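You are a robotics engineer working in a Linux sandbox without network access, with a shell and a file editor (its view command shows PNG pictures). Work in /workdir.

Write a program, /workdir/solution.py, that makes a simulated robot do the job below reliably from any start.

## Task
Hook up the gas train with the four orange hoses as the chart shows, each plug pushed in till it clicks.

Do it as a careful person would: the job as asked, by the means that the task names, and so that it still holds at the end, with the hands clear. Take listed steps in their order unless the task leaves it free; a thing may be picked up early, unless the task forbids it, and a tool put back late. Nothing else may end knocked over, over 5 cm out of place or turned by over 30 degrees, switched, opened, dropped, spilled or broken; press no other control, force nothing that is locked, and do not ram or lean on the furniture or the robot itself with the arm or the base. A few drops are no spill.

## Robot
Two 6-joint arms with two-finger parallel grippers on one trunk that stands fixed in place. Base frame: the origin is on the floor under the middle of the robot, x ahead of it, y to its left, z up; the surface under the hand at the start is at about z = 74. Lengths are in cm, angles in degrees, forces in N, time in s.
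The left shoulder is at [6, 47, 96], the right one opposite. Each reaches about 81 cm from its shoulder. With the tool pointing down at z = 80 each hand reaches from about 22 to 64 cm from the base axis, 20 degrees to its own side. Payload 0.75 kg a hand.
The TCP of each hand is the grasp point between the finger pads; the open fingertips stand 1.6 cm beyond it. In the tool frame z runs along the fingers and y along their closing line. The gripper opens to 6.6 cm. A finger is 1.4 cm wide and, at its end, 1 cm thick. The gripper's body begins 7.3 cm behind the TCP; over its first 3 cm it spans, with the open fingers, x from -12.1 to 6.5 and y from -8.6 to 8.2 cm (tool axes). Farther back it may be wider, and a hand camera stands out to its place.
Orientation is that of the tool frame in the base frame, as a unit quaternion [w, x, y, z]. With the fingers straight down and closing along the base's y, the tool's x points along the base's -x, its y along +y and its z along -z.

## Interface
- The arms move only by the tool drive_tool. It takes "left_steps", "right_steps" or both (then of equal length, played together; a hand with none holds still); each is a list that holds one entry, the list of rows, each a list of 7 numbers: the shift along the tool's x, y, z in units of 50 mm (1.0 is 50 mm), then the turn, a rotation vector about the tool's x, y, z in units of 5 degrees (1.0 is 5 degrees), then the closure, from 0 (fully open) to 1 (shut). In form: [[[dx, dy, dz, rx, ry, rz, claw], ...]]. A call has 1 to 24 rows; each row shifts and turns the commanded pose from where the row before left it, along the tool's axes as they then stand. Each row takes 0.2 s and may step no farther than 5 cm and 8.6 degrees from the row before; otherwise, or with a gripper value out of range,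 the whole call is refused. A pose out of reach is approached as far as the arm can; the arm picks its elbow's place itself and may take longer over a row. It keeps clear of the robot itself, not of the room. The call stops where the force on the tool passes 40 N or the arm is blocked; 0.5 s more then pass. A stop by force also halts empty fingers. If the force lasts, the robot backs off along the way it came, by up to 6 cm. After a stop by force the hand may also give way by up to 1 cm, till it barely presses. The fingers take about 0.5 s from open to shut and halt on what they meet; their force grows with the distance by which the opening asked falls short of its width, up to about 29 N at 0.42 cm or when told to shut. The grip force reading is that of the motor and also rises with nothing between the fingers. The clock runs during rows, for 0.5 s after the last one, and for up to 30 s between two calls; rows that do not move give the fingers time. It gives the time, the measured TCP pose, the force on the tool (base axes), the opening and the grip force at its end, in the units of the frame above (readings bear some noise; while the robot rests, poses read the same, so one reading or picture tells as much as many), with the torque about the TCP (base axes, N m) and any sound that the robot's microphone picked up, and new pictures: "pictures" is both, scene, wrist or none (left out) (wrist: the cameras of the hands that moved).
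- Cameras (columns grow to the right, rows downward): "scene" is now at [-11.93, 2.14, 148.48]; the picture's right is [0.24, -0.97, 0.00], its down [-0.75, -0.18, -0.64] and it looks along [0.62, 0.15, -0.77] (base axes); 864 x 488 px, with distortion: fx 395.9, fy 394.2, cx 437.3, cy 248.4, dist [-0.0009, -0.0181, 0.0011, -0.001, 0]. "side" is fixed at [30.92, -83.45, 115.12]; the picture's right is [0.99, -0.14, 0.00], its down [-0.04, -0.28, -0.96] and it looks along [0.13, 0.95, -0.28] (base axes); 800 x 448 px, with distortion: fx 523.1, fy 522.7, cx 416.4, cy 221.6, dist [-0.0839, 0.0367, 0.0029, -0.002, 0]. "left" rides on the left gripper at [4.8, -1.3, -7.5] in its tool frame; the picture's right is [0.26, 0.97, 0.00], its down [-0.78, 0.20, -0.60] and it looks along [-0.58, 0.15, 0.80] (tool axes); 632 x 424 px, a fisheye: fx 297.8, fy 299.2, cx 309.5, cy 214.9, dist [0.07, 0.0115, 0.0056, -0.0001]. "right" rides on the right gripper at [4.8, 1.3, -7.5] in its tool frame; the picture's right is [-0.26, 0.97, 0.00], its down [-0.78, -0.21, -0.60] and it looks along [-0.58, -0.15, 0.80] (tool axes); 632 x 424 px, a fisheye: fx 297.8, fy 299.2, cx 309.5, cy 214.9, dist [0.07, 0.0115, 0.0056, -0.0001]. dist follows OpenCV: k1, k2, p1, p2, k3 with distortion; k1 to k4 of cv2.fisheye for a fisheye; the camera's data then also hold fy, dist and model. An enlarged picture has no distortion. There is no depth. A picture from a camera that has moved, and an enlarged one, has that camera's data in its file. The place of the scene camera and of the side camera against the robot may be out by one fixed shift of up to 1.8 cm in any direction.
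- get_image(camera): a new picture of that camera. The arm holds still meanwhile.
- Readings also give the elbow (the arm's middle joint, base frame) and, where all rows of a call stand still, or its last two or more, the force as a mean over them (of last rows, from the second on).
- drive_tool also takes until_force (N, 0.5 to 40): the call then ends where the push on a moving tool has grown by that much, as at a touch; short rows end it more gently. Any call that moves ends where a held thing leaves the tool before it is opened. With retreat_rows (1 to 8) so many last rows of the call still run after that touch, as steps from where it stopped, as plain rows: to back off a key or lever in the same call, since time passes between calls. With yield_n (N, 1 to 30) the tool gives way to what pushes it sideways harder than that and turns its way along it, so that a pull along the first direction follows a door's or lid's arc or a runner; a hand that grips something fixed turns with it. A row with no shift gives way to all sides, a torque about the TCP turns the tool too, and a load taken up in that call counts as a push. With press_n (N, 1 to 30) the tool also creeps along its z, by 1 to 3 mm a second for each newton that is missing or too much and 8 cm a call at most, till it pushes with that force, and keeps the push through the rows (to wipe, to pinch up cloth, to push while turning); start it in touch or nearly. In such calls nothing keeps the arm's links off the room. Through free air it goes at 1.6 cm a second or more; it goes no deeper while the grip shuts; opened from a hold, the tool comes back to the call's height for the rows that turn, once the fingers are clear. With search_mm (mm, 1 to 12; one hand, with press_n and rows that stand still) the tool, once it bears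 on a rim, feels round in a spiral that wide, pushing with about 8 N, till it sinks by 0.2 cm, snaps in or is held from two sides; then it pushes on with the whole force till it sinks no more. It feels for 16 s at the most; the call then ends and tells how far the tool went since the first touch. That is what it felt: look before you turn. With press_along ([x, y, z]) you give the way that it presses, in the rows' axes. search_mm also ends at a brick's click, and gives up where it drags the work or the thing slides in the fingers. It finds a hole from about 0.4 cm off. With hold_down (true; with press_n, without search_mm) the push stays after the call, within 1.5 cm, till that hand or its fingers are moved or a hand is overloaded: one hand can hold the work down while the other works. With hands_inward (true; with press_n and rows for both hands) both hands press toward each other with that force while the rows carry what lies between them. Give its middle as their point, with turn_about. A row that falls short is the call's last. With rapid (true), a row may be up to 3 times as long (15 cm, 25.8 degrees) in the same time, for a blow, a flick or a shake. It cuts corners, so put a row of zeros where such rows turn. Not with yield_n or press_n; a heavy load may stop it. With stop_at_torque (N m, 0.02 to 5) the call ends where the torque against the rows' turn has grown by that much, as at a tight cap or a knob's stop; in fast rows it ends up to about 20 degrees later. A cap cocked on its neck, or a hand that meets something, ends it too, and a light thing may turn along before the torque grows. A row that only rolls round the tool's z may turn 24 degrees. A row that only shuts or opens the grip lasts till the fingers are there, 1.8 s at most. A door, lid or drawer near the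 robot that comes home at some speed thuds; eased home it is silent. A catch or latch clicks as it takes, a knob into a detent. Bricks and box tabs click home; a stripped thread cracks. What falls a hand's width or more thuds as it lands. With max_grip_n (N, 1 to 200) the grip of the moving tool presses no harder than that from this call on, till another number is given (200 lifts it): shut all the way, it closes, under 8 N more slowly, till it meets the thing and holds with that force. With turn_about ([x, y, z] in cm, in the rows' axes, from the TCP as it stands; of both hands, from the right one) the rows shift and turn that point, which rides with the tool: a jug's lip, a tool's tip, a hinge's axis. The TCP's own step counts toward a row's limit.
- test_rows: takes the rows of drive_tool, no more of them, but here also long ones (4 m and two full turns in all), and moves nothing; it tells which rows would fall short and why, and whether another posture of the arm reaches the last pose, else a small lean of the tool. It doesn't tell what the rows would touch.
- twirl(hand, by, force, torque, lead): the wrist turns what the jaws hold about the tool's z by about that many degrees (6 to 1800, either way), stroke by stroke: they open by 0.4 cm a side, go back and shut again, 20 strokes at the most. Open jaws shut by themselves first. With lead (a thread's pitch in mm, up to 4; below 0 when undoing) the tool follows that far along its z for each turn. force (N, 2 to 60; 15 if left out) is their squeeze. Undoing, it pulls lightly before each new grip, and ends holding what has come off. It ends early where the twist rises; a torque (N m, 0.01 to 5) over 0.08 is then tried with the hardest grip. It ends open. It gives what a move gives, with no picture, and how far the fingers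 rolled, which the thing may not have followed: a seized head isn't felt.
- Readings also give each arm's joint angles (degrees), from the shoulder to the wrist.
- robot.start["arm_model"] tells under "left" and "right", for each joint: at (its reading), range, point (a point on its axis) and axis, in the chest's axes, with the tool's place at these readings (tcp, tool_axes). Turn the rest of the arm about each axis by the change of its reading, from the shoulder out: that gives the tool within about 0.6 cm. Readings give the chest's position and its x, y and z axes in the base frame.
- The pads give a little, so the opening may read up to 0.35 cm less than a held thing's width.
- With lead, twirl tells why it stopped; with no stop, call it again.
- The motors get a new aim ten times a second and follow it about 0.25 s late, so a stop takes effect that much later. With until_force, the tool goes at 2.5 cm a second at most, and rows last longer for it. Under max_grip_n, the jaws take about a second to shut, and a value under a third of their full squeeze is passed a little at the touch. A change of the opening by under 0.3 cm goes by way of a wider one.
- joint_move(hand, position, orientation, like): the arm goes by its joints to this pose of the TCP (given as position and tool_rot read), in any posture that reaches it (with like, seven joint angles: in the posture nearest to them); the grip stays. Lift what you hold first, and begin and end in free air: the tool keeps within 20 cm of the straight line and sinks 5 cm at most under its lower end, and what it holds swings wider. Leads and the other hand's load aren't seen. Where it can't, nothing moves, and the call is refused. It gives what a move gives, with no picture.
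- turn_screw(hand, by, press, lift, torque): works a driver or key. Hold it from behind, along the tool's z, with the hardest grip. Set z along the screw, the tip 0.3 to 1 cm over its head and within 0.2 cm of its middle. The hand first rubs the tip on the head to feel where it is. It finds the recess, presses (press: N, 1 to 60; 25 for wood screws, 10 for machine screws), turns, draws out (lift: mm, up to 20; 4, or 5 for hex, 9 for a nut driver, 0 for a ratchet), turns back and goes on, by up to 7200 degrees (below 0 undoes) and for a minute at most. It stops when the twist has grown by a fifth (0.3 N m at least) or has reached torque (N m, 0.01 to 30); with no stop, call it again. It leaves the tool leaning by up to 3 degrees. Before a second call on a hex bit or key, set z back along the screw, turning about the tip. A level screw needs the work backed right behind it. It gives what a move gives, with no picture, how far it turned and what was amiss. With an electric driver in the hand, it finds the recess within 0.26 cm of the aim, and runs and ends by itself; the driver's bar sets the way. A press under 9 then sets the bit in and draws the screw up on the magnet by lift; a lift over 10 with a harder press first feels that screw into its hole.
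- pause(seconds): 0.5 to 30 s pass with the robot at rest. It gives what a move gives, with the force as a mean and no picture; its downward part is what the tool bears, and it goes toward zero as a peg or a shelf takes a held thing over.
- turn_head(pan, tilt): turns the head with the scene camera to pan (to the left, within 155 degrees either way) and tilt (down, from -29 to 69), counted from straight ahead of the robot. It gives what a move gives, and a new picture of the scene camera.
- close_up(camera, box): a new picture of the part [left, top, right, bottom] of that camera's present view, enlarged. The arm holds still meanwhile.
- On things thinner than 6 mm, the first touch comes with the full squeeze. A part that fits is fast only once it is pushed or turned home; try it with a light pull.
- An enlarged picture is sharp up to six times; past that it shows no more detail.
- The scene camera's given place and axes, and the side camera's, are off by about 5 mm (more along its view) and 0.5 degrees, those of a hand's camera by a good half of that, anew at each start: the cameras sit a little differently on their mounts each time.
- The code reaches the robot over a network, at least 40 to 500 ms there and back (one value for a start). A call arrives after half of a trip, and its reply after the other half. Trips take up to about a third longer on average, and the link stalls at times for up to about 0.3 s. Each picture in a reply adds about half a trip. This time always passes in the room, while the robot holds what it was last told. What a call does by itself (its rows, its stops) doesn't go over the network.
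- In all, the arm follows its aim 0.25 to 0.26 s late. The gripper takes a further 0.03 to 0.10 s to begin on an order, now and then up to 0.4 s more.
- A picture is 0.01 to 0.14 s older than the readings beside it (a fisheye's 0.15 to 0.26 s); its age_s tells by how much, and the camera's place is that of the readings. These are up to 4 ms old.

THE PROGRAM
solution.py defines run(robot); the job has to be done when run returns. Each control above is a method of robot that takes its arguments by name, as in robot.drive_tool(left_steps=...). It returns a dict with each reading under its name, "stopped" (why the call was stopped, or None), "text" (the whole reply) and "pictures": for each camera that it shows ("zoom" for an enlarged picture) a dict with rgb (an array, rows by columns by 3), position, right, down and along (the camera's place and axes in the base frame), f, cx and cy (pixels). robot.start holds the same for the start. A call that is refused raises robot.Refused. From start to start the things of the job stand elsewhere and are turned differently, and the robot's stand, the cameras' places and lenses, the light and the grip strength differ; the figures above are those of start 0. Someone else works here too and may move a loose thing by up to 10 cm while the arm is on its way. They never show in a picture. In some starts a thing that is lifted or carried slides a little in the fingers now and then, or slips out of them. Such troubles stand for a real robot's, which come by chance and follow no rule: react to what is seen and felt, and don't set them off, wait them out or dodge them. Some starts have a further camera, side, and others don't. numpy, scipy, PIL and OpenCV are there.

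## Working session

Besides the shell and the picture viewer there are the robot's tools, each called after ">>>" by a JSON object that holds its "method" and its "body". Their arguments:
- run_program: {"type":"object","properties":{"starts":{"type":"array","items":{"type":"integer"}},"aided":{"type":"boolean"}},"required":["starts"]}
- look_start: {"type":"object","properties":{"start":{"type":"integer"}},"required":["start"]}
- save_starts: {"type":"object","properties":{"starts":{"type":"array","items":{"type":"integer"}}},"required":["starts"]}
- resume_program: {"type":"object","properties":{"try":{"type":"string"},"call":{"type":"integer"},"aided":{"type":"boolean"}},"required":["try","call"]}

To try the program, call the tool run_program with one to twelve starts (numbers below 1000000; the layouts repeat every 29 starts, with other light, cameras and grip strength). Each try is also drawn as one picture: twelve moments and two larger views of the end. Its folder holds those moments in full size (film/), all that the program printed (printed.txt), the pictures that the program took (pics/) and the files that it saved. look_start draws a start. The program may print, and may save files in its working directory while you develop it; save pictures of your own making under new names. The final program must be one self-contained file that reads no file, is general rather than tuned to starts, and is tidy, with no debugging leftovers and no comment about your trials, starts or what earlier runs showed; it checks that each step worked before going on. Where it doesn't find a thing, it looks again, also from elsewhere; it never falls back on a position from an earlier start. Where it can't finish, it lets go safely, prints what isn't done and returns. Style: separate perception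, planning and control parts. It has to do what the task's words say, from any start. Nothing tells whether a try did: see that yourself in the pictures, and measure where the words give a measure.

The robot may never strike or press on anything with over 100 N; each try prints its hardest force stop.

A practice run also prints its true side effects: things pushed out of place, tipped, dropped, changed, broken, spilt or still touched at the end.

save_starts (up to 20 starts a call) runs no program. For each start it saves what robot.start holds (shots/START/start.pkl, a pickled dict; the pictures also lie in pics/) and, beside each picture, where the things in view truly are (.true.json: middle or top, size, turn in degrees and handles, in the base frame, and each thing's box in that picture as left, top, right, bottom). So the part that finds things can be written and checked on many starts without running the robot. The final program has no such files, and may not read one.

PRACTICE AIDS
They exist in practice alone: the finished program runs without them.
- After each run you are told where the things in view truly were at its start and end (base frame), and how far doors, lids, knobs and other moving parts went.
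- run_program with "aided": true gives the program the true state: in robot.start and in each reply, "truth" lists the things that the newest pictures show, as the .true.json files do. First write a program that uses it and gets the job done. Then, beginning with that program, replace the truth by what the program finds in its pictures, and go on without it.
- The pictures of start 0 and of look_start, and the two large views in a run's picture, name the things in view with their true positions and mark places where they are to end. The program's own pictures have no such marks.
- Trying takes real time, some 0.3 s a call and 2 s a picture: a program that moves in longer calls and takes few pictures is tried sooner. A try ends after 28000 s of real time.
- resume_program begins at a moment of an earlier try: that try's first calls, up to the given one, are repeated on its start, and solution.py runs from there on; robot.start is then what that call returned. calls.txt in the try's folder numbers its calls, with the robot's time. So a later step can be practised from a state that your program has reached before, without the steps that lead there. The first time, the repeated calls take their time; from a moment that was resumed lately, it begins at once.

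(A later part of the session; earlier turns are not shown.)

View /workdir/v/p412.png

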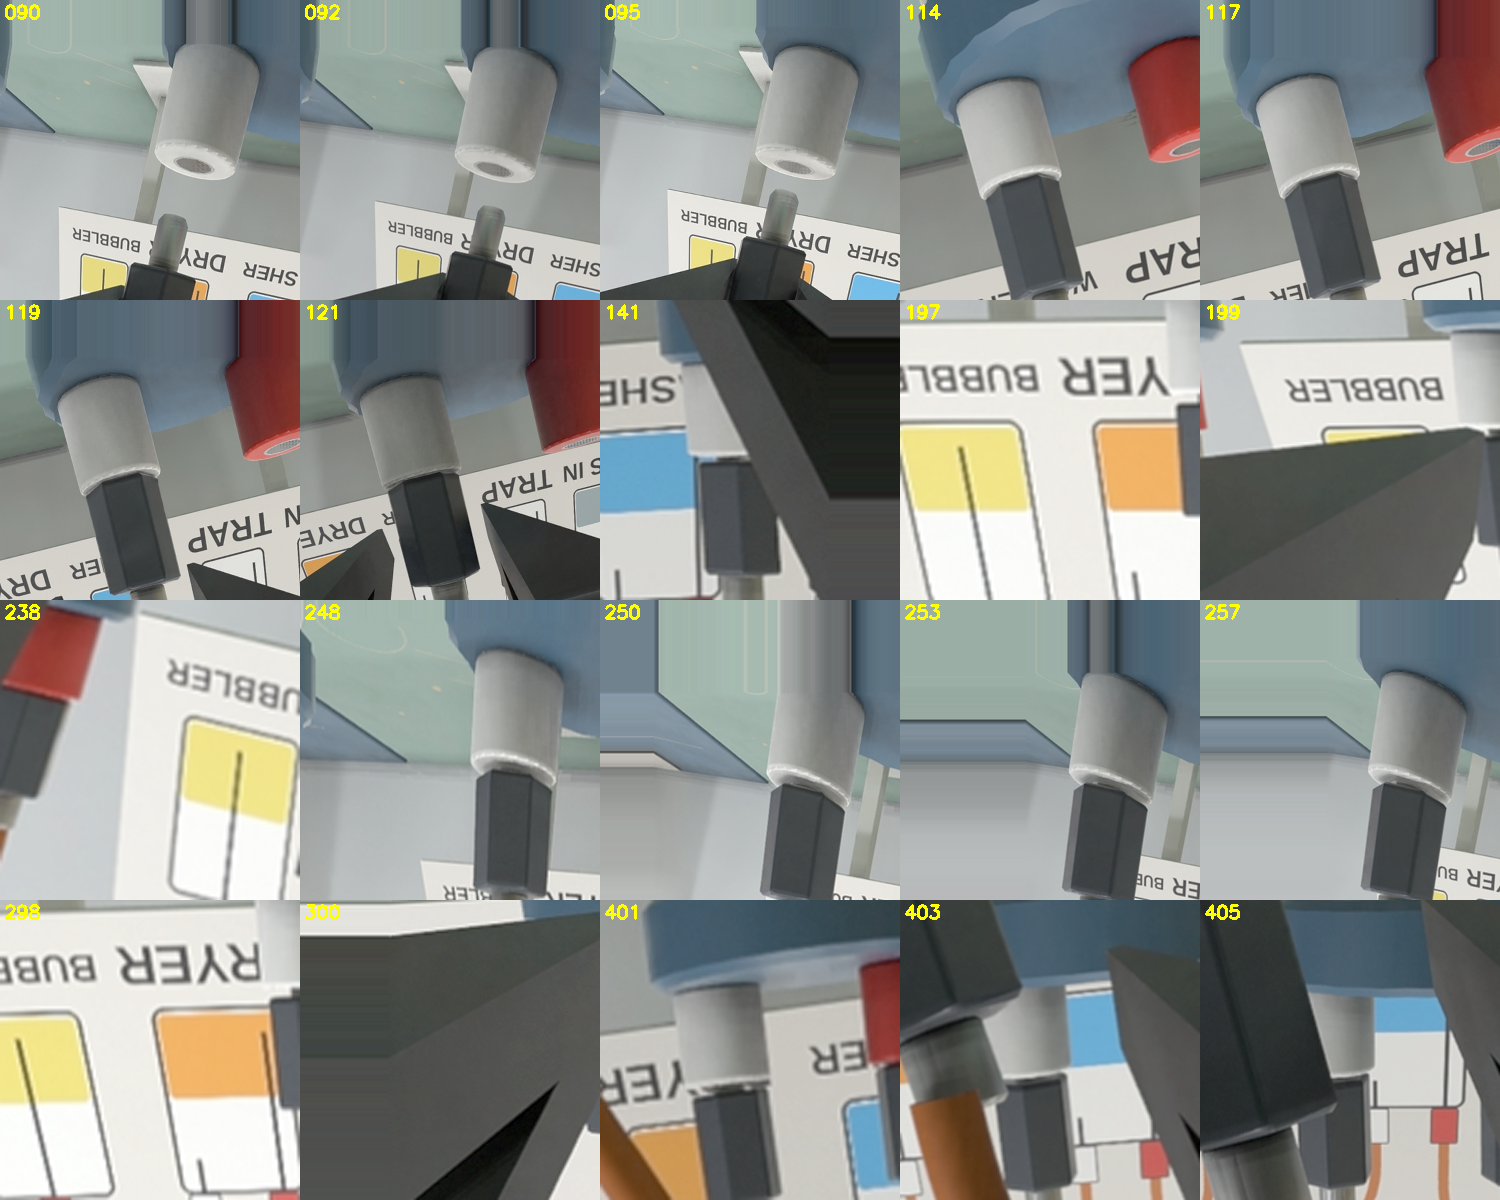

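View /workdir/v/slips.png

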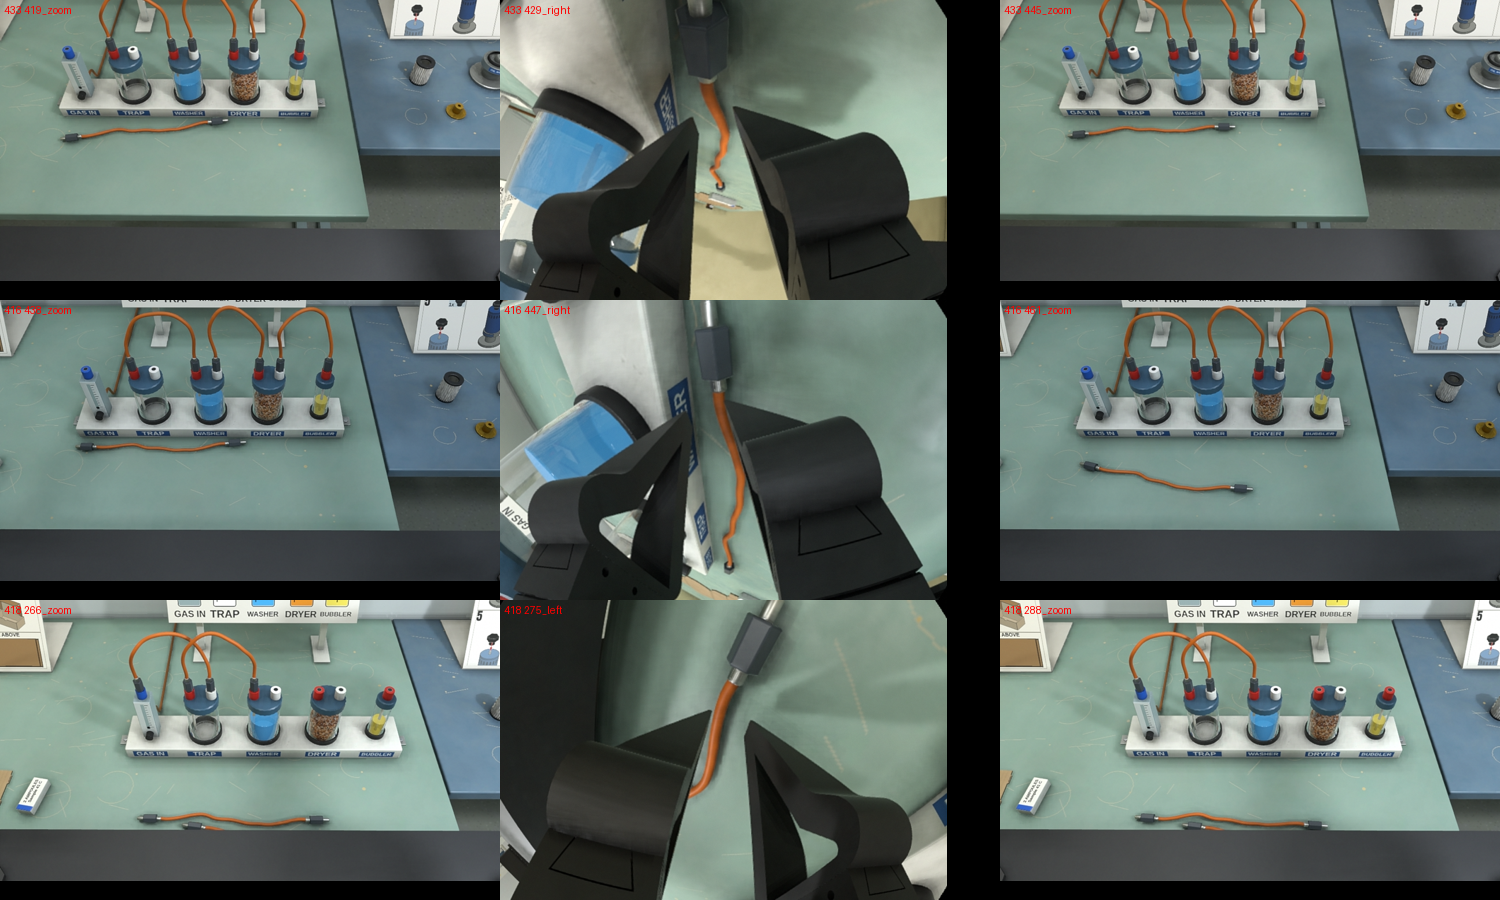

